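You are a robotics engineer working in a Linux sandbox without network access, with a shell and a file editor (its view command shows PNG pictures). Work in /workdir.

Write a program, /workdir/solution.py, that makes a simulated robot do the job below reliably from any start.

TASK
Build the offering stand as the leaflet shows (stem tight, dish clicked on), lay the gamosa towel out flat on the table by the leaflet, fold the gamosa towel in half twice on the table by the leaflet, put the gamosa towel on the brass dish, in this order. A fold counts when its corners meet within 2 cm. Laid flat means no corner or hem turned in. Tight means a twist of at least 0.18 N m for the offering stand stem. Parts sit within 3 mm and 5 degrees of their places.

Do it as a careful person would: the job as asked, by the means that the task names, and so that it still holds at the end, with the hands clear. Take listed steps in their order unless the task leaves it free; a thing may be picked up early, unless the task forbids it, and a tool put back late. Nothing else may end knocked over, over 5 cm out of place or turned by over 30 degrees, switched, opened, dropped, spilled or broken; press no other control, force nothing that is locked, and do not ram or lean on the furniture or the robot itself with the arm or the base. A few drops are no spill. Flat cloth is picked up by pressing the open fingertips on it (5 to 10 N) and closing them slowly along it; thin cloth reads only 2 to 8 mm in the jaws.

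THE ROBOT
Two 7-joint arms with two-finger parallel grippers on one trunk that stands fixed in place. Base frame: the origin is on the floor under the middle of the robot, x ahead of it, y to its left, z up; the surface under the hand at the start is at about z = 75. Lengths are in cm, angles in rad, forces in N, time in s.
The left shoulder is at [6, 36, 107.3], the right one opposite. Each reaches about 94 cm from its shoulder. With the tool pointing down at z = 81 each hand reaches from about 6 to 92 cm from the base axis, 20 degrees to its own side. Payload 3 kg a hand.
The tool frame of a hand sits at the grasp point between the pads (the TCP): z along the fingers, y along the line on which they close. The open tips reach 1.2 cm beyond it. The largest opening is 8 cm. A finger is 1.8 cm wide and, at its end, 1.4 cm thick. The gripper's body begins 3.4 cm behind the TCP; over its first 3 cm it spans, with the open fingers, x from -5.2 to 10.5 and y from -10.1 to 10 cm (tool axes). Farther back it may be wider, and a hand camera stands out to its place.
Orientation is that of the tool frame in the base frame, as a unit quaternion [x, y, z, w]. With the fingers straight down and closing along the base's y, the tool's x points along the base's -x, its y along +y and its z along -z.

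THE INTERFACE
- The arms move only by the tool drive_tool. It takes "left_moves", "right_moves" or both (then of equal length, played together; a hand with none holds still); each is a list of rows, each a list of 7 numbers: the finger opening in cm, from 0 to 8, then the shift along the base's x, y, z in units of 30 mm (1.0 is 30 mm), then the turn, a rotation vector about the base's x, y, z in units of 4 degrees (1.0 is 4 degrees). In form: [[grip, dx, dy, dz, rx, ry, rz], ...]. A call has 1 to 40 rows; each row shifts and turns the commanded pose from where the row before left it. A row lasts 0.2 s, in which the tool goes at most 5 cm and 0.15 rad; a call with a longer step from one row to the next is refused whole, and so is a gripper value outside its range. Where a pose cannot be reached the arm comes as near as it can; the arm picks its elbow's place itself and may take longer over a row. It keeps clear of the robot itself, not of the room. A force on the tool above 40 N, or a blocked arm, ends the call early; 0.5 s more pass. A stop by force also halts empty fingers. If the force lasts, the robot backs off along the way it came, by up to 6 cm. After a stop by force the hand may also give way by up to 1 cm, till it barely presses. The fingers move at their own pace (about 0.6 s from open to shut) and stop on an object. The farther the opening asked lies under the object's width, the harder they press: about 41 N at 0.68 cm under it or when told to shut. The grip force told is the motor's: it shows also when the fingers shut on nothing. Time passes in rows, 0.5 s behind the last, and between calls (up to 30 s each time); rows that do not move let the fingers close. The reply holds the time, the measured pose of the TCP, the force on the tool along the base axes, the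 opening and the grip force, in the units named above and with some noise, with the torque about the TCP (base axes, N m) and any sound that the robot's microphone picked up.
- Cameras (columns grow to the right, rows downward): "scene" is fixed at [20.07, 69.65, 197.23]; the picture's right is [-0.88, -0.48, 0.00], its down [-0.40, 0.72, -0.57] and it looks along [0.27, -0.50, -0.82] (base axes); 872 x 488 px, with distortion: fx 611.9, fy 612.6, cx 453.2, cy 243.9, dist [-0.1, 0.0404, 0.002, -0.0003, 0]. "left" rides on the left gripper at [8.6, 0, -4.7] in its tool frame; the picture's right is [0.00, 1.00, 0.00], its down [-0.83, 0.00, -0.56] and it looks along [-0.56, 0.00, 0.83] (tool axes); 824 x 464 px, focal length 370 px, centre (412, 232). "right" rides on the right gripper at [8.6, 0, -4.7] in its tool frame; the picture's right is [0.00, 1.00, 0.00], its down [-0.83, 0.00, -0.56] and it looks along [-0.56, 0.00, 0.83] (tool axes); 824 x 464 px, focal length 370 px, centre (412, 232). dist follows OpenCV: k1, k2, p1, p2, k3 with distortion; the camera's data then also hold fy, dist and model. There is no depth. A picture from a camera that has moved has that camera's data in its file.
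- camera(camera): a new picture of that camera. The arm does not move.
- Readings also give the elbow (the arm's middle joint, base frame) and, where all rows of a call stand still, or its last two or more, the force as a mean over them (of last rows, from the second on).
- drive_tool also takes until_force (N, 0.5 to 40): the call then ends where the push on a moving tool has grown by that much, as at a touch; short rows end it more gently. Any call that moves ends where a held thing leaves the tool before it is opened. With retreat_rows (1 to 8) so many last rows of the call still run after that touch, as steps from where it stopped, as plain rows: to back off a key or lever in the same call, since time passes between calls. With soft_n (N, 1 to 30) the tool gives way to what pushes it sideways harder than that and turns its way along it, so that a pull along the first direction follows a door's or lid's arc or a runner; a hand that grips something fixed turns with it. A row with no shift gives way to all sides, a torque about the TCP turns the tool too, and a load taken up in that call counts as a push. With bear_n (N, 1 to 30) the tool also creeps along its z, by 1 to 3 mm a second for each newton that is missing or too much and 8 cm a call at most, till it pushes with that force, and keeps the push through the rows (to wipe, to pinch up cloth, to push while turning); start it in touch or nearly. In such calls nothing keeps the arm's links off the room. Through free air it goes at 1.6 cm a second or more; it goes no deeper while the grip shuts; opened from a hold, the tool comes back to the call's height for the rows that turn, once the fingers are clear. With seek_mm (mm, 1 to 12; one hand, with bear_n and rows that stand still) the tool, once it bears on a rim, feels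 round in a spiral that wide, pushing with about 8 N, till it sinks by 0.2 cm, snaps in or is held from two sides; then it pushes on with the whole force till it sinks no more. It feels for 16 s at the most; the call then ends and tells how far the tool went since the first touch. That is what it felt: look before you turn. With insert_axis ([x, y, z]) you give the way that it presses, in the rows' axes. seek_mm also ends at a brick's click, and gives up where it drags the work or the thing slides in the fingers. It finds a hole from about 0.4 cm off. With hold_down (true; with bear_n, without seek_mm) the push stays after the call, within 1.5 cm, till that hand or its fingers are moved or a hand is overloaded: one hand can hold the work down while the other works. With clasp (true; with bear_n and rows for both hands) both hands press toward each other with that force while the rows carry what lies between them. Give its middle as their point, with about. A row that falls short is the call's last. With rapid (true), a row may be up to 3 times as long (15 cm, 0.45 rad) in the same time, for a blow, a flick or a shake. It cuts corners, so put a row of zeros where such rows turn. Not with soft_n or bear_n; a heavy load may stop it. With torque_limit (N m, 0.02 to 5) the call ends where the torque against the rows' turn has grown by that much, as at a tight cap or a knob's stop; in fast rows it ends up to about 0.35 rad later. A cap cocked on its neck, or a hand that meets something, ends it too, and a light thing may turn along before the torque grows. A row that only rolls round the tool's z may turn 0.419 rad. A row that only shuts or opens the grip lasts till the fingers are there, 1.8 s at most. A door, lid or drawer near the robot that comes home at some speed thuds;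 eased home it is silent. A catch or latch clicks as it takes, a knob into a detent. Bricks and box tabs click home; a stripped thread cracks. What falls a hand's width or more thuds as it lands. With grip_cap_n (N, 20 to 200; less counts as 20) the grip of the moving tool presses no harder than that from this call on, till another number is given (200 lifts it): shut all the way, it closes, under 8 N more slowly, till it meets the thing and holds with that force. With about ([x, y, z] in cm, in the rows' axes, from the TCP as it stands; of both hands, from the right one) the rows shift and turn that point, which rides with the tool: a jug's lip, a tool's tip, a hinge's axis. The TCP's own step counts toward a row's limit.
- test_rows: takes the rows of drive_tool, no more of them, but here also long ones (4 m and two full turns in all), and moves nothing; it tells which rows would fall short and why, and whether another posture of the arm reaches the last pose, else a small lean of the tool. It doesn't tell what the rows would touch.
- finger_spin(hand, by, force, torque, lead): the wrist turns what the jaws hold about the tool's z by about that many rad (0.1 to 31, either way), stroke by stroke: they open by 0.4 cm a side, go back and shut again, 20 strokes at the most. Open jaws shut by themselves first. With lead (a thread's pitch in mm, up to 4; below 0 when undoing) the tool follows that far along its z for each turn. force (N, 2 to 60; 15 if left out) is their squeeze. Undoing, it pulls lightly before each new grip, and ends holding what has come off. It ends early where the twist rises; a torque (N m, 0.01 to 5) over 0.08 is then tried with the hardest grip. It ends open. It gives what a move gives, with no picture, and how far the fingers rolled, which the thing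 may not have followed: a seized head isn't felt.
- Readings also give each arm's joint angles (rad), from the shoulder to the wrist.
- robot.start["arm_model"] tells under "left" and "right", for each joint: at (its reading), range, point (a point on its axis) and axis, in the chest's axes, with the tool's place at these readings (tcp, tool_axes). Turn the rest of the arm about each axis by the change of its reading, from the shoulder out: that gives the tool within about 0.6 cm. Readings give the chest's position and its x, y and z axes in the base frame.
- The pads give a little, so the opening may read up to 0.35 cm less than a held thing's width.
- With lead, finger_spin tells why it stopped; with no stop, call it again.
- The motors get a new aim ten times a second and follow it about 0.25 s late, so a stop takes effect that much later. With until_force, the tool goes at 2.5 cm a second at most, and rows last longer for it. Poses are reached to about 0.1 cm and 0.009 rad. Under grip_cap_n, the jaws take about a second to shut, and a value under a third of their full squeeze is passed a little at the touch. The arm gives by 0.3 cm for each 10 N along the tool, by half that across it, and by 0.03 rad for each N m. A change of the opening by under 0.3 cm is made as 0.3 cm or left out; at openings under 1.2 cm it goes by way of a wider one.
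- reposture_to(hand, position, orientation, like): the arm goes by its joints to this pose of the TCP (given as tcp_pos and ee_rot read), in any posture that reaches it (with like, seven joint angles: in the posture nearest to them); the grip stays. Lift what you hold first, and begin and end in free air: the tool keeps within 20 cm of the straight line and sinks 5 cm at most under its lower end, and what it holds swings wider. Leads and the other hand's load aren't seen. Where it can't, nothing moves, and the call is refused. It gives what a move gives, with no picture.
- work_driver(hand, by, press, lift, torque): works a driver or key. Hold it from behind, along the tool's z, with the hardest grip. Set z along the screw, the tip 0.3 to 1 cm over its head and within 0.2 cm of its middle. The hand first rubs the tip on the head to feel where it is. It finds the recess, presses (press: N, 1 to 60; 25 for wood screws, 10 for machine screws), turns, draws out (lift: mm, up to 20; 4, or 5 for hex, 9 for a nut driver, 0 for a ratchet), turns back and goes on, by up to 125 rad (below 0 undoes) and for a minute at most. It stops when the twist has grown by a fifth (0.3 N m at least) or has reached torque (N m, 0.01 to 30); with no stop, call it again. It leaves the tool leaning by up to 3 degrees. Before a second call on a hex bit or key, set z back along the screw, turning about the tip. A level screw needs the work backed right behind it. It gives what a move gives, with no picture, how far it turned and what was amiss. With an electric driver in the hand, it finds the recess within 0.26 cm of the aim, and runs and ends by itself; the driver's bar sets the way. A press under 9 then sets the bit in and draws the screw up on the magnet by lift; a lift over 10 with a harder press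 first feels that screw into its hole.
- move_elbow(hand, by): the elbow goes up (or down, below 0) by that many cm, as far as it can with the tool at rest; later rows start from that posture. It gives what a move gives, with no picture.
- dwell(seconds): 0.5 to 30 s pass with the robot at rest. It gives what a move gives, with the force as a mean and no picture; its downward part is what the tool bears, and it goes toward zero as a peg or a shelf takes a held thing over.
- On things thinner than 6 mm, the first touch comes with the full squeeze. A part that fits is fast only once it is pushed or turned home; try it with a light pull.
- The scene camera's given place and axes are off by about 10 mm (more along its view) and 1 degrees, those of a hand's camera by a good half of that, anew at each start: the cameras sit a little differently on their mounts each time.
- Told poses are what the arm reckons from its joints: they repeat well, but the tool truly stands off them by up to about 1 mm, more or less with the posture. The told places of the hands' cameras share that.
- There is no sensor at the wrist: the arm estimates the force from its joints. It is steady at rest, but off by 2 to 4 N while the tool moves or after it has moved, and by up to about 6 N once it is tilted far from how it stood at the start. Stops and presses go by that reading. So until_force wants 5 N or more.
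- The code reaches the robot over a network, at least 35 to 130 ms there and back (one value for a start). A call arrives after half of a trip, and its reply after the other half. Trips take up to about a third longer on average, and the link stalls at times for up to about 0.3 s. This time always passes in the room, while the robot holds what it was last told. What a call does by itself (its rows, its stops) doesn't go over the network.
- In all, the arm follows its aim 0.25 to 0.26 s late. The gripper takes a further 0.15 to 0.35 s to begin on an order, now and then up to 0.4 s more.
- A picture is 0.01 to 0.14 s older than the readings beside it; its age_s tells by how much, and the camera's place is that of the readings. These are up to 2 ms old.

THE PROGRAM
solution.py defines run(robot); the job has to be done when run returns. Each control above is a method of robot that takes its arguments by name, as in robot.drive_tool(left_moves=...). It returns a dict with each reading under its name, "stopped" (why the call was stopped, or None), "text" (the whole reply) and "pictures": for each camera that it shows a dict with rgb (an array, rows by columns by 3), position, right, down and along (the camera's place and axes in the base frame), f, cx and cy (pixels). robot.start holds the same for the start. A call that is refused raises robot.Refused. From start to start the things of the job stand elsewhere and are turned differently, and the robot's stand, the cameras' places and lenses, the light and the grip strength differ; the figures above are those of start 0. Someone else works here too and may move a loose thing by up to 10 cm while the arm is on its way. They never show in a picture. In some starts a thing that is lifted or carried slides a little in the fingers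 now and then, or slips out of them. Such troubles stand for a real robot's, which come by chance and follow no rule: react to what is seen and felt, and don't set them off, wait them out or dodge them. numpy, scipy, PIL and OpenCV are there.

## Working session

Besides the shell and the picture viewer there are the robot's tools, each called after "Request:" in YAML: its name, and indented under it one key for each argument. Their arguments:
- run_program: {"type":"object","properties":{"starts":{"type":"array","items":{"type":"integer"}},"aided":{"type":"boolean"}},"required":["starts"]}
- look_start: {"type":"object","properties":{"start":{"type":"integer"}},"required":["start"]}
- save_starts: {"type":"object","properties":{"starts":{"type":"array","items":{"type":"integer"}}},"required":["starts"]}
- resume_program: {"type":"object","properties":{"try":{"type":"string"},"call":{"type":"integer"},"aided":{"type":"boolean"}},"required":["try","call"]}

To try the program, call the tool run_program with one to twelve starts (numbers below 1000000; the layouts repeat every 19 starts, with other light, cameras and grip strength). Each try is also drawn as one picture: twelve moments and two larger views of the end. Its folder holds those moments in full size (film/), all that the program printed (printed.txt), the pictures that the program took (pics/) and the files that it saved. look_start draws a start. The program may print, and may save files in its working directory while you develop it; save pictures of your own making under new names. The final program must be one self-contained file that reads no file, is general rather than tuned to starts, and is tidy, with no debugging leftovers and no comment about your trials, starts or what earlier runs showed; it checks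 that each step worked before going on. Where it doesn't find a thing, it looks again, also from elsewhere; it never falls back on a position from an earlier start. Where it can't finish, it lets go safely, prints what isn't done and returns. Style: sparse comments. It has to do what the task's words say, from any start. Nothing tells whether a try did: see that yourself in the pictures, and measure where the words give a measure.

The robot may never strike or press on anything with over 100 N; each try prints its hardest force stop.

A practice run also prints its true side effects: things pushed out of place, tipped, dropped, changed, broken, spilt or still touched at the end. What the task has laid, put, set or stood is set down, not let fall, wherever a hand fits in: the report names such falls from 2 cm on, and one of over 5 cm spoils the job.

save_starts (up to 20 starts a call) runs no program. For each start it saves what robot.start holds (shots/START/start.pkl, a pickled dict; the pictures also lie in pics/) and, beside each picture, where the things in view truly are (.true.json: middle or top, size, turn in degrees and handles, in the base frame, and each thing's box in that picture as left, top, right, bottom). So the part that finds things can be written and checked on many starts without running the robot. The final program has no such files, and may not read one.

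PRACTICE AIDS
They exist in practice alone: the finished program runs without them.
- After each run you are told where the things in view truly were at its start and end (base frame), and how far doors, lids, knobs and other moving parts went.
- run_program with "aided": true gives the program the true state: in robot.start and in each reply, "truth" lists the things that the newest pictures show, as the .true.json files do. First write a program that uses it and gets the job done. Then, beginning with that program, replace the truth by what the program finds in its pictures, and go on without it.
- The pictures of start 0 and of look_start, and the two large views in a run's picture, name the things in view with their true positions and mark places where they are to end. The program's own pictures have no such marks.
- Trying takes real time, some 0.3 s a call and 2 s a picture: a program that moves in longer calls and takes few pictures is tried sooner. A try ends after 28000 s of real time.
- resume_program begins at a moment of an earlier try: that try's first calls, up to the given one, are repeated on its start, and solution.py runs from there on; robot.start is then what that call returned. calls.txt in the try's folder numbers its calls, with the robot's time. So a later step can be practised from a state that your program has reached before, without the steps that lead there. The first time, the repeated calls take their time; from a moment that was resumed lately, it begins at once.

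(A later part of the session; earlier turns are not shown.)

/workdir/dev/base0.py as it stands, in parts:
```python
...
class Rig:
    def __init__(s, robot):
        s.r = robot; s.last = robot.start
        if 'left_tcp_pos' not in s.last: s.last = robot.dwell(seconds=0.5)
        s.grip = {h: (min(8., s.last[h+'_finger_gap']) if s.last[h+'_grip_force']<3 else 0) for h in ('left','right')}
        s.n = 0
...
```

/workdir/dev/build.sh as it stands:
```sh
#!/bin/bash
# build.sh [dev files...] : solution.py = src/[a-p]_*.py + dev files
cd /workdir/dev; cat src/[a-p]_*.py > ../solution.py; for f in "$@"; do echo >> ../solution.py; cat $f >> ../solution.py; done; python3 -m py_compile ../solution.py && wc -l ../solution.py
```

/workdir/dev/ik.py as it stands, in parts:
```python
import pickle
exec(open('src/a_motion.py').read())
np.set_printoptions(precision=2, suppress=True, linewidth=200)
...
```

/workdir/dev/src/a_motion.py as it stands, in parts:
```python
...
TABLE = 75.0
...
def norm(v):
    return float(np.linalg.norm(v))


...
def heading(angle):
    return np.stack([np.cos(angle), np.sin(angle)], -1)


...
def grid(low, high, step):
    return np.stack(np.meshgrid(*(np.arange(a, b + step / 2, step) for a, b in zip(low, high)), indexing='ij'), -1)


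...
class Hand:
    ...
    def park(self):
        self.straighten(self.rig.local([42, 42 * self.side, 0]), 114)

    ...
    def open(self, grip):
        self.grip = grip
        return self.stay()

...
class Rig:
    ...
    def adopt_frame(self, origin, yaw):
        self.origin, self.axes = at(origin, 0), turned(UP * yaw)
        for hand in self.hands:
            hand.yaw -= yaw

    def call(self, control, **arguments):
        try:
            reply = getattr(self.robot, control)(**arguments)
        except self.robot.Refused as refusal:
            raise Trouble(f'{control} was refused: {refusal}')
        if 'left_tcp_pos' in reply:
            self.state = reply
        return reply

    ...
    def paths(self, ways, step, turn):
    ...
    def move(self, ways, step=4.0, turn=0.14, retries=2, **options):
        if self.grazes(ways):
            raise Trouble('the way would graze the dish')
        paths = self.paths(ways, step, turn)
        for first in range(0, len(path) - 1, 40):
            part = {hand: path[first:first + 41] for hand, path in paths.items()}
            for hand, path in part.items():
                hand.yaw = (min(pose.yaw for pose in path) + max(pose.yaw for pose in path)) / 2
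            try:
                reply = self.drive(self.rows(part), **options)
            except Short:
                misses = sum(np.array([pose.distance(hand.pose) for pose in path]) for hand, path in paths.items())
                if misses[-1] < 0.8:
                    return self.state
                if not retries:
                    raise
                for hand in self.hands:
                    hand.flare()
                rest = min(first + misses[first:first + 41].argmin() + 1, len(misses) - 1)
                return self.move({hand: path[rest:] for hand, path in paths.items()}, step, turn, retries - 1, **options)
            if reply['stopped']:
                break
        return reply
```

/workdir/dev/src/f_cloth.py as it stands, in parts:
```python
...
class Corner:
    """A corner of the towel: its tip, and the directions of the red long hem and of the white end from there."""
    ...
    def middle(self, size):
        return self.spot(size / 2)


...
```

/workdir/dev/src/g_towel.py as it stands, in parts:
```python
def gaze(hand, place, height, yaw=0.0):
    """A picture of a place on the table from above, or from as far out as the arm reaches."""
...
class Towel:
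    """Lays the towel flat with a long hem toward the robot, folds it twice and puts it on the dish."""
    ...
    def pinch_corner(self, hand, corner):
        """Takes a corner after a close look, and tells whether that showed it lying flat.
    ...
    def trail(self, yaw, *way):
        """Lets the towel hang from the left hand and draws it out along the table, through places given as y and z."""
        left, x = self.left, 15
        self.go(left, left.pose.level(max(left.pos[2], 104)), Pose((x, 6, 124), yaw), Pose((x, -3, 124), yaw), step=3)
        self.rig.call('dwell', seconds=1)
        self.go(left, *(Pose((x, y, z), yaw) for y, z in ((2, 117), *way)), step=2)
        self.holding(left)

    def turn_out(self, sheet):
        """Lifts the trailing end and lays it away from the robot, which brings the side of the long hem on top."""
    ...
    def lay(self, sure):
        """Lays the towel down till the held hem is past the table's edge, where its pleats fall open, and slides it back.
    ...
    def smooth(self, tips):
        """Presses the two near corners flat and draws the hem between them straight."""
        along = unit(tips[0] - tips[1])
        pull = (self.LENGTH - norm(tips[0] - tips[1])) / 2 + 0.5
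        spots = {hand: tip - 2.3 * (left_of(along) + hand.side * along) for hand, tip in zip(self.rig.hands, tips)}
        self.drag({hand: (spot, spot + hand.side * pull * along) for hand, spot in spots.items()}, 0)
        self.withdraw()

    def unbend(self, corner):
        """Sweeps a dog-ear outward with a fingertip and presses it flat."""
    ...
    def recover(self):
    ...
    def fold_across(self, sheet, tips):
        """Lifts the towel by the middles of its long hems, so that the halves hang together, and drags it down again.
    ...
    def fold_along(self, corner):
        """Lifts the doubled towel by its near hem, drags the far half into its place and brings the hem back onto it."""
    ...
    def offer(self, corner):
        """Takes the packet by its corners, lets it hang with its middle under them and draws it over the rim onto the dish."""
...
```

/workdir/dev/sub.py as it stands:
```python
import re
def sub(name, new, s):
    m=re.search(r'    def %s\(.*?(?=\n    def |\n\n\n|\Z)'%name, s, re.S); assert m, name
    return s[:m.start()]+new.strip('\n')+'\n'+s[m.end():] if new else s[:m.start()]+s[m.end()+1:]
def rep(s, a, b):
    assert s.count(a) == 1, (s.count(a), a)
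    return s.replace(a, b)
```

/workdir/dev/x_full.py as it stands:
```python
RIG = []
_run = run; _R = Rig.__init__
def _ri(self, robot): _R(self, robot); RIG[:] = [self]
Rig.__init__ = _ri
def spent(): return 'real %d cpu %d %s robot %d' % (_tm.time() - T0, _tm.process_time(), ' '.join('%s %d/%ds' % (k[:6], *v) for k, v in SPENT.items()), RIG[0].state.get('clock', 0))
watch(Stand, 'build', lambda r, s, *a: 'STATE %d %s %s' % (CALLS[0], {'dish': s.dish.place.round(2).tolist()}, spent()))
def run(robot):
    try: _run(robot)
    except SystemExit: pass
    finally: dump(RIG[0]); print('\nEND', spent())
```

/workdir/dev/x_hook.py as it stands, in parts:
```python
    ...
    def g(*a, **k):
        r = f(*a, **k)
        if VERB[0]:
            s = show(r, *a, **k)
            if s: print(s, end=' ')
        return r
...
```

```bash
cd /workdir/dev; python3 - <<'EOF'
from sub import *
s=open('src/a_motion.py').read()
s=rep(s,"for first in range(0, len(path) - 1, 40):","for first in range(0, max(map(len, paths.values())) - 1, 40):")
open('src/a_motion.py','w').write(s)
EOF
python3 -m pyflakes --version 2>&1 | head -1
cat > mock.py <<'EOF'
# smoke test: perfect kinematics, pictures replayed from a logged try
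import sys, glob, pickle, numpy as np
src = ''.join(open(f).read() for f in sorted(glob.glob('/workdir/dev/src/[a-p]_*.py')))
exec(compile(src, 'sol', 'exec'))
np.set_printoptions(precision=1, suppress=True)
class Robot:
    class Refused(Exception): pass
    def __init__(s):
        s.p = {h: np.array([47., y, 109]) for h, y in (('left', 22), ('right', -30))}
        s.r = {h: Rotation.from_quat([0, 1, 0, 0]) for h in s.p}; s.g = {h: 8. for h in s.p}; s.n = 0; s.start = s.reply()
    def reply(s):
        d = dict(stopped=None, text=''); s.n += 1
        for h in s.p: d.update({h + '_tcp_pos': s.p[h].tolist(), h + '_ee_rot': s.r[h].as_quat().tolist(), h + '_finger_gap': max(s.g[h], .37), h + '_force': [0, 0, 0]})
        return d
    def drive_tool(s, **k):
        for h in s.p:
            rows = k.get(h + '_moves', []); assert len(rows) <= 40
            for row in rows:
                assert np.linalg.norm(row[1:4]) * 3 <= 5.001 and np.linalg.norm(row[4:]) * rad(4) < .42, row
                s.g[h] = row[0]; s.p[h] = s.p[h] + np.array(row[1:4]) * 3; s.r[h] = Rotation.from_rotvec(np.array(row[4:]) * 4, degrees=True) * s.r[h]
                s.p[h][2] = max(s.p[h][2], 75.0 if s.p[h][0] < X0 else 76.2)
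        return s.reply()
    def reposture_to(s, hand, position, orientation, like): s.p[hand] = np.array(position); s.r[hand] = Rotation.from_quat(orientation); return s.reply()
    def __getattr__(s, n): return lambda **k: s.reply()
class Fake:
    cloth = grid((13, 3), (19, 35), .25).reshape(-1, 2); mask = None
    def __init__(s, *a): pass
    def again(s, c): return c
    def amount(s, *a): return np.ones(1)
    def hem_middle(s, tips, inward): return np.mean(tips, 0)
    def edge(s, p, d): return p + 3 * d
    def stack(s, *a): return np.array([4.2, .5]), np.array([4.5, 1.])
Sheet = Fake; Hand.look = lambda h: None
Towel.check = lambda *a: None; Towel.pair = lambda *a: np.zeros(2)
def folded(self, hand, corner, size, level=TABLE):
    gaze(hand, corner.middle(size) - [2, 3], level - TABLE + 17 + 0.7 * size[1]); return corner, Fake()
Towel.folded = folded
C = lambda x, y, a, s=-1: Corner(np.array([x, y]), heading(rad(a)), heading(rad(a + 90 * s)))
import traceback
for X0, y0, yaw in ((52.5, 0, 0), (47.5, -5, 0), (37.5, -10, 0), (37.5, 10, 0), (32.5, 0, 0), (27.5, -5, 0), (50.9, 5.9, -45)):
    for dish in ((21.5, -27), (27, -31)):
        rig = Rig(Robot()); rig.adopt_frame(np.array([X0, y0]), rad(yaw)); L, R = rig.hands; L.park(); R.park(); t = Towel(rig, np.array(dish, float))
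        tips = [t.middle + v for v in ((-13.1, 20.6), (-13.1, -20.6), (13.1, -20.6), (13.1, 20.6))]
        for name, f in (('first', lambda: (t.pinch_corner(L, C(22, 30, 200, 1)), t.trail(0, (21, 103), (41.5, 95)), gaze(R, np.array([16, 13]), 34, rad(70)), t.turn_out(Fake()), t.pinch_corner(R, C(14, 8, 90)), t.lay(True))),
            ('smooth', lambda: (gaze(L, t.middle - [1, 0], 48), t.unbend(C(*tips[2], 90, 1)), t.unbend(C(*tips[1], 90, -1)), t.smooth(tips), gaze(L, t.middle - [1, 0], 48))),
            ('all', lambda: t.offer(t.fold_along(t.fold_across(Fake(), tips)))), ('rec', t.recover)):
            try: f()
            except Trouble as e:
                print(X0, y0, dish, name, e, [x.name for x in traceback.extract_tb(e.__traceback__)[2:]]); t.recover()
print('ok')
EOF
time python3 mock.py
```

```text
python3.13: No module named pyflakes
52.5 0 (21.5, -27) first the way would graze the dish ['turn_out', 'go', 'move', 'move']
47.5 -5 (21.5, -27) first the way would graze the dish ['turn_out', 'go', 'move', 'move']
37.5 -10 (21.5, -27) first the way would graze the dish ['turn_out', 'go', 'move', 'move']
37.5 -10 (21.5, -27) smooth the way would graze the dish ['unbend', 'go', 'move', 'move']
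37.5 10 (21.5, -27) first the way would graze the dish ['turn_out', 'go', 'move', 'move']
32.5 0 (21.5, -27) first the way would graze the dish ['turn_out', 'go', 'move', 'move']
27.5 -5 (21.5, -27) first the way would graze the dish ['turn_out', 'go', 'move', 'move']
50.9 5.9 (21.5, -27) first the way would graze the dish ['turn_out', 'go', 'move', 'move']
50.9 5.9 (21.5, -27) smooth the way would graze the dish ['unbend', 'go', 'move', 'move']
50.9 5.9 (27, -31) smooth the way would graze the dish ['unbend', 'go', 'move', 'move']
ok
real	0m5.565s
user	0m5.727s
sys	0m0.036s
```

```bash
cd /workdir/dev; ./build.sh x_hook.py x_tow.py x_full.py; python3 - <<'EOF'
import runpy,sys
g=runpy.run_path('/workdir/solution.py'); print('import ok')
EOF
```

```text
1881 ../solution.py
import ok
```

Request:
run_program:
  starts: [171,172,173,174,175,176,177,178,179,180,184,187]
  aided: true

```text
start 171: the program ran to its end; ended at 1244 s after 622 calls; force stops 0; side effects: xo towel is still touched; picture: runs/129_start171/film.png
truly, at the start (base frame, cm): offering stand foot middle [77.1, -29.2, 80.3], turned -91.0 degrees; petal ring middle [59.9, -17.0, 75.6], turned -21.0 degrees; silver collar middle [61.4, -27.8, 76.0], turned -9.0 degrees; offering stand stem middle [60.2, -37.5, 77.4], turned -160.0 degrees; brass dish middle [74.0, -4.0, 76.7], turned -90.0 degrees; gamosa towel middle [67.5, 26.8, 76.9], its own corners [[61.2, 30.7, 76.1], [61.1, 17.8, 78.3], [70.0, 12.1, 76.1], [73.4, 31.9, 75.1]], 28% lying open; table by the leaflet top [74.5, 0.0, 75.0], turned -90.0 degrees; brass dish top [74.0, -4.0, 76.5], turned -90.0 degrees
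truly, at the end (base frame, cm): offering stand foot middle [77.4, -29.9, 80.3], turned -103.0 degrees; brass dish middle [77.4, -29.9, 91.7], turned -91.0 degrees; gamosa towel middle [65.3, 19.8, 75.8], its own corners [[70.7, 11.9, 75.1], [65.2, 40.9, 75.1], [71.4, 28.5, 75.3], [65.3, -1.0, 76.0]], 54% lying open; table by the leaflet top [74.5, 0.0, 75.0], turned -90.0 degrees; brass dish top [77.4, -29.9, 91.5], turned -91.0 degrees; chair middle [88.0, 50.1, 45.9], turned -4.0 degrees
-4.5R0.9 29.0,37.4L0.8> ot28,-4R <27.4,-4.1R1.0 29.2,3.9L0.3> curl27.3,-4.2:1.0 p0.20 <11.2,17.8L0.9> curl11.5,17.4:0.9 <14.5,26.8R0.4> curl11.4,17.4:1.0 p0.00 <> curl12.1,17.0:1.0 p0.22 span34.5/0.22/0.22 
 W349 02 lay 3.1,37.9,75.7 2.7,-1.1,75.1 26.4,-4.1,75.7 24.6,37.1,75.1 0.84 77.9  <26.7,-4.3R0.9 3.1,37.9R0.6> ot26,-4R <3.3,37.4R0.5> p0.26 <0.6,-1.6L1.0> curl1.2,-1.9:1.0 p0.36 span34.0/0.26/0.20 
 W383 04 lay 2.8,37.5,75.5 3.5,-3.3,75.1 30.0,-3.7,75.6 29.6,38.1,75.1 1.0 75.7  <30.2,-3.8R0.9 3.9,-3.2L0.9 29.9,38.2L0.9 3.1,37.6R0.9> b-0.03 b-0.21 b0.01 b0.18 p0.26/0.28 
 W411 05 fold_across 2.2,5.5,75.1 2.8,5.0,75.1 29.3,4.5,75.8 29.0,4.7,75.3 0.5 76.6  PAIRS 0.6 0.8 tc3.2,4.9@89:1.0 out29.5,4.4 top29.4,4.5 chk0.8 out2.5,4.9 top3.2,4.9 chk0.9 tc-3.5,5.1@60:1.0 
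 W421 06 draw_out -2.7,6.1,72.0 -2.7,5.6,72.6 19.0,-7.9,75.9 18.9,-7.6,75.3 0.51 76.6  PAIRS 0.7 0.8 c0.32 l0.24 A[ 1.  -0.7] D[ 1.1 -3.3] out6.4,-1.2 top6.4,-0.6 tc6.0,-1.4@88:1.0 chk0.8 
 W452 07 packet 7.9,-0.8,75.9 5.7,-0.8,77.4 5.5,-1.4,75.1 5.1,-1.1,75.1 0.27 77.9  SPREAD 2.8/2.9 tc-3.9,6.4@28:1.0 
 W460 08 draw_out -2.6,5.0,74.6 -4.0,6.6,75.8 -3.1,6.5,72.1 -3.2,7.0,72.5 0.27 77.2  SPREAD 2.1/3.8 c0.50 tc17.2,-31.6@43:1.0 Starting over with the towel: the top corner does not lie flat.
<> p0.28 
 W492 10 drop_off 15.0,7.1,80.3 14.1,10.2,81.7 13.5,4.5,75.1 12.2,8.6,76.0 0.15 81.7  SPREAD 5.7/8.7 SHUF <> ot12,2L p0.40 SHUF <> ot18,16L p0.28 SHUF <> ot12,16L p0.28 SHUF <> ot24,26L p0.42 SHUF <18.8,10.1L0.9> ot19,10L p0.30 SHUF <> ot9,10R p0.84 <9.8,24.9L0.7> curl9.7,23.7:1.0 
  !call 574 a pose was out of reach [('r', [19.0, 18.8, 85.5], 4.36)] ['right hand out of reach, approached as far as the arm can: row 12 (row 12: the arm is stretched; short by 1.6 cm and 0.07 rad)']

  !call 579 a pose was out of reach [('r', [19.0, 18.8, 85.3], 4.36)] ['right hand out of reach, approached as far as the arm can: row 1 (row 1: the arm is stretched; short by 1.4 cm and 0.052 rad)']

  !call 584 a pose was out of reach [('r', [19.0, 18.8, 85.2], 4.36)] ['right hand out of reach, approached as far as the arm can: row 1 (row 1: the arm is stretched; short by 1.3 cm and 0.052 rad)']
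Could not lay the towel flat: a pose was out of reach.

 W591 18 drop_off 16.3,32.7,77.9 11.0,24.8,75.1 15.5,20.5,75.1 15.9,27.1,77.0 0.25 80.1  <9.6,24.2L0.6> ot10,24L <9.8,24.1L0.6> p0.28 SHUF <> ot11,0R <> CAP

END real 1931 cpu 38 drive_ 461/1698s camera 88/87s repost 16/37s test_r 31/10s dwell 14/36s move_e 12/19s robot 1243

start 172: the program ran to its end; ended at 670 s after 375 calls; force stops 0; side effects: none; picture: runs/129_start172/film.png
truly, at the start (base frame, cm): offering stand foot middle [70.2, -34.2, 80.3], turned -90.0 degrees; petal ring middle [55.2, -24.2, 75.6], turned 9.0 degrees; silver collar middle [54.6, -32.8, 76.0], turned -16.0 degrees; offering stand stem middle [54.6, -42.1, 77.4], turned -167.0 degrees; brass dish middle [69.0, -9.0, 76.7], turned -90.0 degrees; gamosa towel middle [62.5, 21.8, 76.9], its own corners [[56.2, 25.7, 76.1], [56.1, 12.8, 78.3], [65.0, 7.1, 76.1], [68.4, 26.9, 75.1]], 28% lying open; table by the leaflet top [69.5, -5.0, 75.0], turned -90.0 degrees; brass dish top [69.0, -9.0, 76.5], turned -90.0 degrees; offering stand leaflet middle [95.0, -5.0, 88.3], turned -90.0 degrees
truly, at the end (base frame, cm): offering stand foot middle [72.2, -35.0, 80.3], turned -111.0 degrees; brass dish middle [72.2, -35.0, 91.8], turned -120.0 degrees; gamosa towel middle [71.8, -34.0, 92.0], its own corners [[70.7, -45.1, 91.7], [70.0, -44.9, 91.8], [70.4, -45.9, 91.9], [71.4, -46.0, 92.3]], 27% lying open; table by the leaflet top [69.5, -5.0, 75.0], turned -90.0 degrees; brass dish top [72.2, -35.0, 91.5], turned -120.0 degrees
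STATE 196 {'dish': [24.64, -30.55]} real 384 cpu 14 drive_ 144/315s camera 37/35s repost 2/6s test_r 13/5s robot 307 <17.8,11.4R0.7> ot18,12R <17.6,12.1R0.5 9.0,17.0L0.4> p0.30 <7.8,5.6R0.9> p0.46 TO <12.3,14.3L0.9 25.8,3.9R0.8 28.4,12.5L0.8> curl12.4,14.4:1.0 <12.5,14.6L0.9 15.4,23.6R0.3> curl12.5,14.6:1.0 p0.20 span35.0/0.33/0.20 
 W266 58 lay 29.7,-4.4,75.1 29.8,36.6,75.1 3.4,37.4,75.4 3.0,-3.4,75.1 0.98 76.1  <3.6,37.5R1.0 29.7,-4.4R0.9 3.2,-3.5L0.9 30.1,37.0L0.8> b-0.11 b-0.01 b0.14 b0.51 UNB30,37 <30.2,36.9L1.0 29.9,-4.5R1.0 3.6,37.4R1.0 3.2,-3.5L0.9> p0.23/0.26 
 W304 00 fold_across 29.7,4.5,75.3 28.7,5.0,75.2 2.1,6.3,75.1 3.0,5.2,75.1 0.51 76.8  PAIRS 1.1 1.4 tc3.3,5.4@88:1.0 out29.6,4.5 top29.6,4.5 chk0.8 out2.4,5.3 top3.3,5.3 chk1.2 tc-3.2,5.5@61:1.0 
 W314 00 draw_out 19.8,-7.6,75.3 19.1,-6.6,75.2 -3.4,6.9,73.6 -3.5,5.5,74.5 0.52 76.8  PAIRS 1.2 1.7 c0.26 l0.63 A[ 1.3 -2.7] D[ 2.2 -2.6] out4.0,0.5 top4.4,0.7 tc4.8,-0.7@95:1.0 chk1.5 
 W347 03 packet 4.7,0.6,75.1 4.5,1.2,75.2 3.7,0.0,75.1 4.5,-0.8,75.3 0.27 77.0  SPREAD 2.0/2.0 tc-4.1,6.1@30:1.0 
 W355 03 draw_out -2.7,6.6,74.2 -2.3,7.0,74.5 -3.8,7.2,74.6 -4.2,6.1,74.6 0.28 76.8  SPREAD 2.1/2.1 c0.43 tc24.2,-41.5@121:1.0 out23.5,-41.8 top24.2,-41.4 chk0.8 
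 W369 05 offer 23.2,-40.6,91.7 22.5,-40.4,91.8 22.9,-41.4,91.9 23.9,-41.5,92.3 0.27 93.5  SPREAD 1.8/1.8 
END real 1027 cpu 21 drive_ 278/895s camera 58/57s repost 10/21s test_r 21/6s dwell 4/13s move_e 4/3s robot 670

start 173: the program ran to its end; ended at 832 s after 457 calls; force stops 1, the hardest at 40 N; side effects: none; picture: runs/129_start173/film.png
truly, at the start (base frame, cm): offering stand foot middle [65.0, -30.5, 80.3], turned -90.0 degrees; petal ring middle [48.4, -17.5, 75.6], turned 8.0 degrees; silver collar middle [50.0, -28.0, 76.0], turned 5.0 degrees; offering stand stem middle [49.0, -37.3, 77.4], turned -170.0 degrees; brass dish middle [64.0, -4.0, 76.7], turned -90.0 degrees; gamosa towel middle [57.5, 26.8, 76.9], its own corners [[51.2, 30.7, 76.1], [51.1, 17.8, 78.3], [60.0, 12.1, 76.1], [63.4, 31.9, 75.1]], 28% lying open; table by the leaflet top [64.5, 0.0, 75.0], turned -90.0 degrees; brass dish top [64.0, -4.0, 76.5], turned -90.0 degrees
truly, at the end (base frame, cm): offering stand foot middle [65.1, -30.4, 80.3], turned -87.0 degrees; brass dish middle [65.1, -30.4, 91.8], turned -134.0 degrees; gamosa towel middle [64.3, -28.7, 92.0], its own corners [[64.2, -40.8, 92.4], [64.2, -39.7, 92.4], [65.4, -40.5, 91.7], [64.0, -40.2, 91.7]], 27% lying open; table by the leaflet top [64.5, 0.0, 75.0], turned -90.0 degrees; brass dish top [65.1, -30.4, 91.5], turned -134.0 degrees
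STATE 185 {'dish': [22.56, -30.3]} real 360 cpu 13 drive_ 134/292s camera 36/34s repost 2/7s test_r 13/5s robot 292 <17.6,12.0R0.9> ot18,12R <17.5,12.5R0.5 8.9,17.3L0.4> p0.26 <> p0.21 TO <9.1,15.7L0.9> curl9.1,15.8:1.0 <9.2,15.8L0.9 13.6,24.0R0.3> curl9.1,15.7:1.0 p0.00 <8.6,16.9L0.9 13.2,24.5R0.3> curl8.6,17.0:1.0 p0.00 <8.3,16.5L0.9 12.9,24.3R0.3> curl8.2,16.7:1.0 p0.00 <8.0,16.1L0.9 12.8,24.4R0.3> curl8.1,16.5:1.0 p0.00 Could not lay the towel flat: the corner was not caught.

 W257 58 drop_off 26.1,4.6,75.1 18.4,37.7,75.1 11.5,29.4,76.0 7.8,16.1,75.4 0.37 79.7  <8.1,16.1L0.9 26.0,4.3R0.8> ot25,4R <25.7,4.6R0.9 27.0,13.0L0.3> curl26.5,5.9:1.0 p0.26 <> p0.42 TO <14.8,15.6L0.9> curl14.7,15.1:1.0 <15.1,15.3L1.0 15.0,23.5R0.3> curl14.5,15.2:1.0 p0.00 <13.5,17.2L0.9 14.5,25.6R0.3> curl13.4,17.1:1.0 p0.27 span35.0/0.26/0.34 
 W346 05 lay 1.6,36.8,75.1 3.3,-3.7,75.1 29.8,-3.6,75.5 28.3,38.0,75.1 0.99 75.8  <3.4,-3.9L1.0 1.8,36.8R1.0 29.9,-3.8R0.9 28.2,37.9L0.9> b0.04 b0.04 b0.05 b0.17 
 W357 05 smooth 1.7,37.5,75.1 3.2,-4.0,75.1 29.8,-3.5,75.5 28.3,37.9,75.1 1.0 75.6  <29.8,-3.8R0.9 1.9,37.4R0.9 3.3,-4.2L0.9 28.2,37.8L0.9> p0.26/0.26 
 W385 07 fold_across 2.1,5.7,75.4 3.1,5.1,75.2 29.7,4.5,75.6 28.8,4.8,75.3 0.53 76.6  PAIRS 1.0 1.2 tc3.3,4.9@89:1.0 out29.1,4.5 top29.1,4.6 chk0.6 out2.3,5.1 top3.3,5.1 chk1.1 tc-3.4,5.3@60:1.0 
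 W395 07 draw_out -3.8,6.6,73.9 -3.4,5.6,74.5 19.4,-8.0,75.6 18.7,-7.4,75.3 0.52 76.6  PAIRS 1.0 1.2 c0.27 
  !call 408 the arm met something [('l', [7.9, 18.8, 76.4], 1.24)] []
l0.63 A[ 1.5 -2.8] D[ 2.1 -2.4] out4.1,0.5 top4.3,1.5 tc4.0,1.2@87:1.0 chk1.0 
 W426 09 packet 3.5,0.6,76.0 3.7,2.2,75.7 4.8,0.4,75.1 4.0,1.4,75.1 0.25 77.4  SPREAD 2.1/2.2 tc-4.1,6.1@30:1.0 
 W436 10 draw_out -4.7,6.2,74.7 -3.6,6.7,74.9 -4.0,5.0,73.7 -3.6,6.2,74.2 0.27 77.1  SPREAD 1.7/2.1 c0.40 tc22.1,-39.9@122:1.0 out21.9,-40.9 top22.0,-39.9 chk1.0 
 W451 11 offer 21.7,-40.8,92.4 21.7,-39.7,92.4 22.9,-40.5,91.7 21.5,-40.2,91.7 0.27 93.7  SPREAD 1.4/1.6 
END real 1448 cpu 26 drive_ 343/1285s camera 68/70s repost 12/30s test_r 25/9s dwell 5/16s move_e 4/4s robot 832

start 174: the program ran to its end; ended at 1225 s after 645 calls; force stops 0; side effects: xo towel is still touched; picture: runs/129_start174/film.png
truly, at the start (base frame, cm): offering stand foot middle [73.2, -29.8, 80.3], turned -87.0 degrees; petal ring middle [57.4, -17.4, 75.6], turned -4.0 degrees; silver collar middle [59.5, -28.3, 76.0], turned 0.0 degrees; offering stand stem middle [56.9, -36.8, 77.4], turned -170.0 degrees; brass dish middle [74.0, -4.0, 76.7], turned -90.0 degrees; gamosa towel middle [67.5, 26.8, 76.9], its own corners [[61.2, 30.7, 76.1], [61.1, 17.8, 78.3], [70.0, 12.1, 76.1], [73.4, 31.9, 75.1]], 28% lying open; table by the leaflet top [74.5, 0.0, 75.0], turned -90.0 degrees; brass dish top [74.0, -4.0, 76.5], turned -90.0 degrees
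truly, at the end (base frame, cm): brass dish middle [76.4, -29.2, 91.8], turned -90.0 degrees; gamosa towel middle [67.0, 17.1, 75.5], its own corners [[53.3, 35.5, 78.5], [54.4, -1.3, 75.1], [79.7, -3.9, 76.0], [74.4, 37.2, 75.1]], 83% lying open; table by the leaflet top [74.5, 0.0, 75.0], turned -90.0 degrees; brass dish top [76.4, -29.2, 91.5], turned -90.0 degrees; offering stand leaflet middle [100.0, 0.0, 88.3], turned -90.0 degrees
6s repost 2/5s test_r 13/4s robot 289 <18.3,12.0R0.8> ot18,12R <18.2,12.5R0.5 9.4,17.6L0.4> p0.25 <> curl13.8,15.4:1.0 <> p0.29 span35.2/0.25/0.32 
 W235 57 lay 27.7,-3.1,75.4 28.2,38.2,75.1 3.5,38.6,76.1 4.0,-1.3,75.4 0.92 77.9  <28.1,-3.1R1.0 28.6,38.3L0.9 3.2,38.9R0.6> ot28,-3R <3.5,38.4R0.6> p0.25 <1.9,-1.1L0.9> curl1.8,-0.6:1.0 p0.47 span33.9/0.25/0.22 
 W271 59 lay 29.8,-3.3,75.1 29.9,38.1,75.1 3.5,38.2,75.6 3.5,-3.0,75.1 1.0 75.7  <30.1,-3.3R1.0 3.6,38.4R1.0 3.6,-2.9L1.0 30.1,38.3L0.9> b-0.22 b0.13 b0.36 b0.40 p0.22/0.25 
 W297 01 fold_across 29.3,4.8,75.2 28.9,5.0,75.1 2.4,5.7,75.1 2.9,5.3,75.4 0.52 76.5  PAIRS 0.5 0.7 tc3.1,5.3@89:1.0 out29.6,5.0 top29.4,5.0 chk0.7 out2.8,5.4 top3.1,5.4 chk0.8 tc-3.7,5.5@60:1.0 
 W307 01 draw_out 19.1,-7.8,75.2 18.9,-7.5,75.1 -2.4,6.1,72.0 -3.0,5.4,73.1 0.51 76.5  PAIRS 0.4 1.4 c0.25 l0.68 A[ 1.6 -0.5] D[ 1.2 -2.5] Starting over with the towel: the top corner does not lie flat.

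 W331 02 drop_off 4.9,1.5,75.1 3.1,4.7,75.1 15.7,19.2,75.7 15.6,2.3,75.3 0.36 78.4  <15.8,2.0L0.8 3.0,4.5L0.8> ot5,2L p0.25 SHUF <17.2,16.0R0.7> ot28,21L <17.1,16.3R0.4 8.8,26.3L0.3> p0.22 <12.5,9.4L0.8 21.9,22.5L0.7> <12.6,9.4L0.8 10.3,18.3R0.4> p0.25 span39.9/0.22/0.25 
 W407 06 lay 2.6,-4.2,75.9 26.1,29.4,75.1 3.0,38.0,75.6 25.9,4.4,76.3 0.58 78.1  <26.5,29.5L1.0 26.5,4.2R1.0> ot26,4R <3.0,38.5R0.7> curl2.4,36.7:0.9 p0.32 <> p0.50 span39.5/0.32/0.50 
 W449 08 lay 4.4,-7.7,75.1 24.6,26.8,75.1 2.0,38.9,75.5 17.5,1.7,75.5 0.56 77.2  <24.9,27.0L1.0 19.2,2.1R0.7> ot18,2R <18.8,2.4R0.6 14.0,10.4L0.3 19.6,4.2L0.3> p0.14 <> p0.22 TO <20.9,3.8L0.9> curl20.5,4.0:1.0 p0.22 TO <23.7,3.5L0.8> curl22.1,3.5:0.9 Could not lay the towel flat: no second corner showed.

 W498 12 drop_off 5.3,35.7,75.1 23.3,3.5,75.1 10.0,14.2,75.1 14.7,32.8,77.2 0.35 80.1  <23.4,3.3L1.0> ot24,4L <23.6,3.7L0.8 16.5,10.9R0.7> curl22.3,3.8:0.9 p0.22 SHUF <15.0,42.2L1.0> ot21,-3L <> p0.22 <18.1,11.1L0.8> <14.0,18.7R0.3> p0.18 span35.4/0.22/0.18 
 W568 16 lay 25.7,2.5,75.1 18.4,37.5,75.1 11.8,35.5,75.1 5.7,-1.8,75.1 0.63 77.9  <26.1,2.4R1.0 18.4,37.6L0.6> ot26,2R <25.5,2.2R0.9 22.8,11.0L0.3> curl25.5,2.1:1.0 p0.29 <> p0.25 TO <> curl10.9,15.3:1.0 <> curl10.8,15.4:1.0 p0.29 span35.2/0.29/0.29 
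 W633 19 lay 1.6,36.7,75.2 2.4,-1.3,75.1 27.8,-3.9,75.9 22.4,37.1,75.2 0.86 77.3  <1.6,37.1R0.7 2.3,-2.3L0.7> ot28,-4R <1.9,36.7R0.7 3.5,28.3L0.3> curl2.3,36.6:1.0 p0.29 CAP

END real 1920 cpu 39 drive_ 502/1700s camera 85/94s repost 14/30s test_r 25/7s dwell 15/40s move_e 4/3s robot 1225

start 175: the program ran to its end; ended at 1219 s after 628 calls; force stops 1, the hardest at 40 N; side effects: xo towel is still touched; picture: runs/129_start175/film.png
truly, at the start (base frame, cm): offering stand foot middle [60.0, -35.5, 80.3], turned -90.0 degrees; petal ring middle [46.0, -24.7, 75.6], turned 20.0 degrees; silver collar middle [44.3, -33.3, 76.0], turned 2.0 degrees; offering stand stem middle [42.0, -42.8, 77.4], turned -153.0 degrees; brass dish middle [59.0, -9.0, 76.7], turned -90.0 degrees; gamosa towel middle [52.5, 21.8, 76.9], its own corners [[46.2, 25.7, 76.1], [46.1, 12.8, 78.3], [55.0, 7.1, 76.1], [58.4, 26.9, 75.1]], 28% lying open; table by the leaflet top [59.5, -5.0, 75.0], turned -90.0 degrees; brass dish top [59.0, -9.0, 76.5], turned -90.0 degrees; offering stand leaflet middle [85.0, -5.0, 88.3], turned -90.0 degrees
truly, at the end (base frame, cm): offering stand foot middle [59.8, -35.4, 80.3], turned -97.0 degrees; petal ring middle [59.8, -35.4, 82.0], turned 18.0 degrees; silver collar middle [59.7, -35.3, 83.6], turned -5.0 degrees; brass dish middle [59.8, -35.4, 91.7], turned -124.0 degrees; gamosa towel middle [53.5, 13.5, 76.3], its own corners [[54.0, 0.6, 75.1], [51.9, 17.8, 76.0], [49.9, 35.3, 75.1], [48.4, 2.0, 75.1]], 32% lying open; table by the leaflet top [59.5, -5.0, 75.0], turned -90.0 degrees; brass dish top [59.8, -35.4, 91.5], turned -124.0 degrees; offering stand leaflet middle [85.0, -5.0, 88.3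], turned -90.0 degrees
.7,15.5L0.9 12.5,23.6R0.3> curl10.7,15.9:1.0 p0.29 span34.0/0.31/0.21 
 W304 59 lay 29.1,-4.3,75.3 30.3,36.8,75.1 4.1,38.5,75.5 2.7,-2.2,75.1 0.99 75.9  <3.9,38.5R1.0 29.0,-4.5R1.0 2.6,-2.5L0.9 30.4,37.1L0.9> b0.03 b0.03 b0.18 b0.48 UNB30,37 <2.6,-2.5L1.0 29.1,-4.7R1.0 3.8,38.6R1.0 30.8,37.0L0.9> p0.26/0.26 
 W344 01 fold_across 30.0,4.7,75.7 29.0,5.2,75.4 2.5,5.3,75.1 3.5,5.0,75.6 0.52 76.5  PAIRS 1.2 1.2 tc3.6,5.1@89:1.0 out29.2,4.8 top29.2,4.8 chk0.6 out2.6,5.0 top3.6,5.0 chk1.1 tc-3.3,5.1@60:1.0 
 W354 01 draw_out 19.8,-7.9,75.8 19.2,-6.9,75.5 -3.7,5.9,73.7 -3.3,5.2,74.6 0.52 76.6  PAIRS 1.2 1.2 c0.27 
  !call 364 a pose was out of reach [('l', [6.5, 19.6, 77.4], 4.46)] ['left hand out of reach, approached as far as the arm can: row 4 (row 4: the arm would meet the other arm; short by 0.3 cm and 0.0 rad)']

  !call 369 a pose was out of reach [('l', [6.5, 19.6, 77.4], 4.46)] ['left hand out of reach, approached as far as the arm can: row 3 (row 3: the arm would meet the other arm; short by 0.3 cm and 0.0 rad)']

  !call 374 a pose was out of reach [('l', [6.5, 19.6, 77.4], 4.46)] ['left hand out of reach, approached as far as the arm can: row 3 (row 3: the arm would meet the other arm; short by 0.3 cm and 0.0 rad)']
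Starting over with the towel: a pose was out of reach.
<19.5,-8.2R1.0> ot20,-8R p0.29 SHUF <> ot7,-2R 
  !call 404 the arm met something [('l', [6.9, 1.9, 76.3], 2.29)] []
p0.26 <18.1,6.9R0.7> p0.29 TO <27.7,6.7R0.7> curl11.7,17.4:1.0 <> curl11.9,17.3:1.0 p0.00 <> curl11.3,18.3:1.0 p0.00 <11.4,19.0L0.6> curl11.3,18.2:1.0 p0.00 <11.5,18.0L0.7 14.8,25.5R0.3> curl11.2,17.7:1.0 p0.00 Could not lay the towel flat: the corner was not caught.

 W463 08 drop_off 26.6,7.2,75.9 15.6,39.7,76.2 13.4,28.0,75.1 12.3,18.2,77.2 0.28 82.1  <11.9,17.9L0.9 27.1,7.0R0.7> ot27,7R <26.8,7.3R0.7 27.5,11.2L0.3> p0.31 <> p0.48 TO <> p0.45 TO <> Could not lay the towel flat: no second corner showed.

 W517 12 drop_off 9.8,30.6,79.3 23.1,16.9,75.1 25.7,5.3,75.4 17.7,36.8,75.1 0.27 79.3  <> ot26,5L p0.40 SHUF <> ot18,-2R p0.26 <> p0.27 TO <> p0.30 TO <23.8,6.9L0.9> Could not lay the towel flat: no second corner showed.

 W584 18 drop_off 11.9,26.1,76.1 19.0,21.7,75.1 23.9,6.8,75.5 20.5,40.8,75.3 0.29 79.9  <23.6,6.8L1.0> ot24,7L p0.23 SHUF <> ot14,39L <> 
  !call 611 it slipped out of the fingers [('l', [13.5, 6.7, 78.7], 0.0)] []
p0.00 <> p0.00 <> CAP

END real 1934 cpu 38 drive_ 476/1695s camera 83/90s repost 15/49s test_r 33/9s dwell 9/23s move_e 12/18s robot 1218

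start 176: the program ran to its end; ended at 1115 s after 647 calls; force stops 1, the hardest at 40 N; side effects: none; picture: runs/129_start176/film.png
truly, at the start (base frame, cm): offering stand foot middle [61.0, -39.9, 80.3], turned -91.0 degrees; petal ring middle [43.5, -27.0, 75.6], turned 20.0 degrees; silver collar middle [43.2, -37.3, 76.0], turned -3.0 degrees; offering stand stem middle [45.6, -47.0, 77.5], turned -105.0 degrees; brass dish middle [59.0, -14.0, 76.7], turned -90.0 degrees; gamosa towel middle [52.5, 16.8, 76.9], its own corners [[46.2, 20.7, 76.1], [46.1, 7.8, 78.3], [55.0, 2.1, 76.1], [58.4, 21.9, 75.1]], 28% lying open; table by the leaflet top [59.5, -10.0, 75.0], turned -90.0 degrees; brass dish top [59.0, -14.0, 76.5], turned -90.0 degrees; offering stand leaflet middle [85.0, -10.0, 88.3], turned -90.0 degrees
truly, at the end (base frame, cm): offering stand foot middle [60.9, -40.2, 80.3], turned -90.0 degrees; brass dish middle [60.9, -40.2, 91.7], turned -122.0 degrees; gamosa towel middle [48.2, 8.1, 76.0], its own corners [[40.0, -11.9, 75.5], [63.6, 19.9, 75.1], [40.1, 30.1, 75.2], [43.6, -5.0, 75.2]], 46% lying open; table by the leaflet top [59.5, -10.0, 75.0], turned -90.0 degrees; brass dish top [60.9, -40.2, 91.5], turned -122.0 degrees
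, 4.47)] ['left hand out of reach, approached as far as the arm can: row 4 (row 4: the arm would meet the other arm; short by 0.3 cm and 0.0 rad)']

  !call 372 a pose was out of reach [('l', [6.7, 19.6, 77.5], 4.47)] ['left hand out of reach, approached as far as the arm can: row 3 (row 3: the arm would meet the other arm; short by 0.3 cm and 0.0 rad)']

  !call 377 a pose was out of reach [('l', [6.7, 19.6, 77.5], 4.47)] ['left hand out of reach, approached as far as the arm can: row 3 (row 3: the arm would meet the other arm; short by 0.3 cm and 0.0 rad)']
Starting over with the towel: a pose was out of reach.
<18.9,-7.8R0.9> ot19,-8R p0.24 SHUF <> ot6,-0R 
  !call 409 the arm met something [('l', [6.6, 3.3, 76.2], 1.27)] []
p0.27 <> p0.55 TO <> p0.43 TO <24.2,10.2L0.6> <24.2,10.1L0.7 17.4,16.3L0.4> p0.29 span39.6/0.27/0.29 
 W483 11 lay 2.5,-2.4,75.5 26.1,29.4,75.1 2.6,39.6,75.2 6.1,4.5,75.2 0.46 78.5  <26.1,29.6L1.0> ot6,4R <> Could not lay the towel flat: the corner was lost from sight.
<26.1,29.5L0.9> ot5,4R <> Could not lay the towel flat: the corner was lost from sight.
<26.0,29.3L1.0> ot7,2L <> Could not lay the towel flat: the corner was lost from sight.
<25.9,29.4L1.0> ot13,6L <> Could not lay the towel flat: the corner was lost from sight.
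<26.0,29.4L1.0> ot5,4R <> Could not lay the towel flat: the corner was lost from sight.
<26.0,29.3L1.0> ot7,3R <> Could not lay the towel flat: the corner was lost from sight.
<26.0,29.5L1.0> ot5,4R <> Could not lay the towel flat: the corner was lost from sight.
<26.0,29.4L1.0> ot7,3R <> Could not lay the towel flat: the corner was lost from sight.
<26.0,29.5L1.0> ot7,3R <> Could not lay the towel flat: the corner was lost from sight.
<26.0,29.4L0.9> ot5,4R <> Could not lay the towel flat: the corner was lost from sight.
<26.0,29.3L1.0> ot7,3R <> Could not lay the towel flat: the corner was lost from sight.
<26.0,29.4L1.0> ot7,3R <> Could not lay the towel flat: the corner was lost from sight.
<26.1,29.4L1.0> ot5,4R <> Could not lay the towel flat: the corner was lost from sight.
<26.1,29.4L0.9> ot5,4R <> Could not lay the towel flat: the corner was lost from sight.
<26.1,29.4L1.0> ot7,3R <> Could not lay the towel flat: the corner was lost from sight.
<25.9,29.3L1.0> ot7,3R <> Could not lay the towel flat: the corner was lost from sight.
Not done: lay the towel flat, and what follows it.

END real 1624 cpu 46 drive_ 435/1366s camera 102/101s repost 44/52s test_r 48/14s dwell 6/19s move_e 12/18s robot 1115

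start 177: the program ran to its end; ended at 652 s after 353 calls; force stops 0; side effects: none; picture: runs/129_start177/film.png
truly, at the start (base frame, cm): offering stand foot middle [72.9, -34.6, 80.3], turned -85.0 degrees; petal ring middle [57.3, -24.8, 75.6], turned -6.0 degrees; silver collar middle [53.4, -32.9, 76.0], turned 0.0 degrees; offering stand stem middle [55.9, -42.3, 77.4], turned -160.0 degrees; brass dish middle [69.0, -9.0, 76.7], turned -90.0 degrees; gamosa towel middle [62.5, 21.8, 76.9], its own corners [[56.2, 25.7, 76.1], [56.1, 12.8, 78.3], [65.0, 7.1, 76.1], [68.4, 26.9, 75.1]], 28% lying open; table by the leaflet top [69.5, -5.0, 75.0], turned -90.0 degrees; brass dish top [69.0, -9.0, 76.5], turned -90.0 degrees
truly, at the end (base frame, cm): offering stand foot middle [72.9, -34.9, 80.3], turned -82.0 degrees; brass dish middle [72.9, -34.9, 91.8], turned -120.0 degrees; gamosa towel middle [73.5, -32.6, 92.9], its own corners [[85.9, -26.2, 95.6], [73.8, -45.6, 91.7], [72.9, -47.1, 91.7], [72.9, -45.5, 92.0]], 33% lying open; table by the leaflet top [69.5, -5.0, 75.0], turned -90.0 degrees; brass dish top [72.9, -34.9, 91.5], turned -120.0 degrees
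STATE 182 {'dish': [25.44, -29.88]} real 354 cpu 13 drive_ 131/287s camera 36/38s repost 2/5s test_r 13/4s robot 294 <17.7,11.9R0.8> ot18,12R <17.7,12.4R0.5 8.9,17.3L0.4> p0.28 <> p0.40 TO <13.8,14.9L0.7> curl13.9,14.5:1.0 <13.9,14.6L0.8> curl14.0,14.6:1.0 p0.00 <13.5,15.0L0.8> curl13.7,14.8:1.0 p0.19 span33.6/0.31/0.19 
 W256 58 lay 28.7,-4.4,75.3 30.6,36.7,75.3 4.5,38.4,75.3 2.4,-2.3,75.1 0.99 75.9  <29.1,-4.7R1.0 4.4,38.1R0.9 2.4,-2.7L0.9 30.7,36.6L0.9> b-0.04 b0.07 b-0.04 b0.27 p0.25/0.25 
 W284 00 fold_across 29.6,4.6,75.1 28.7,4.9,75.1 2.4,5.5,75.1 3.0,5.1,75.4 0.52 76.6  PAIRS 0.8 0.9 tc3.2,5.1@88:1.0 out29.7,4.6 top29.4,4.7 chk0.3 out2.3,5.2 top3.1,5.2 chk0.9 tc-3.3,5.4@60:1.0 
 W294 00 draw_out 19.7,-7.6,75.2 19.0,-6.9,75.1 -3.7,6.2,74.0 -3.4,5.6,74.5 0.52 76.7  PAIRS 0.8 1.0 c0.28 l0.62 A[ 1.7 -2.8] D[ 2.1 -2.7] out4.5,1.3 top4.5,1.3 tc3.1,1.7@84:1.0 chk1.5 
 W325 02 packet 8.1,0.6,75.1 4.8,1.4,75.1 3.2,0.7,75.1 2.9,2.0,75.2 0.26 78.2  SPREAD 5.4/5.4 tc-4.1,5.8@29:1.0 
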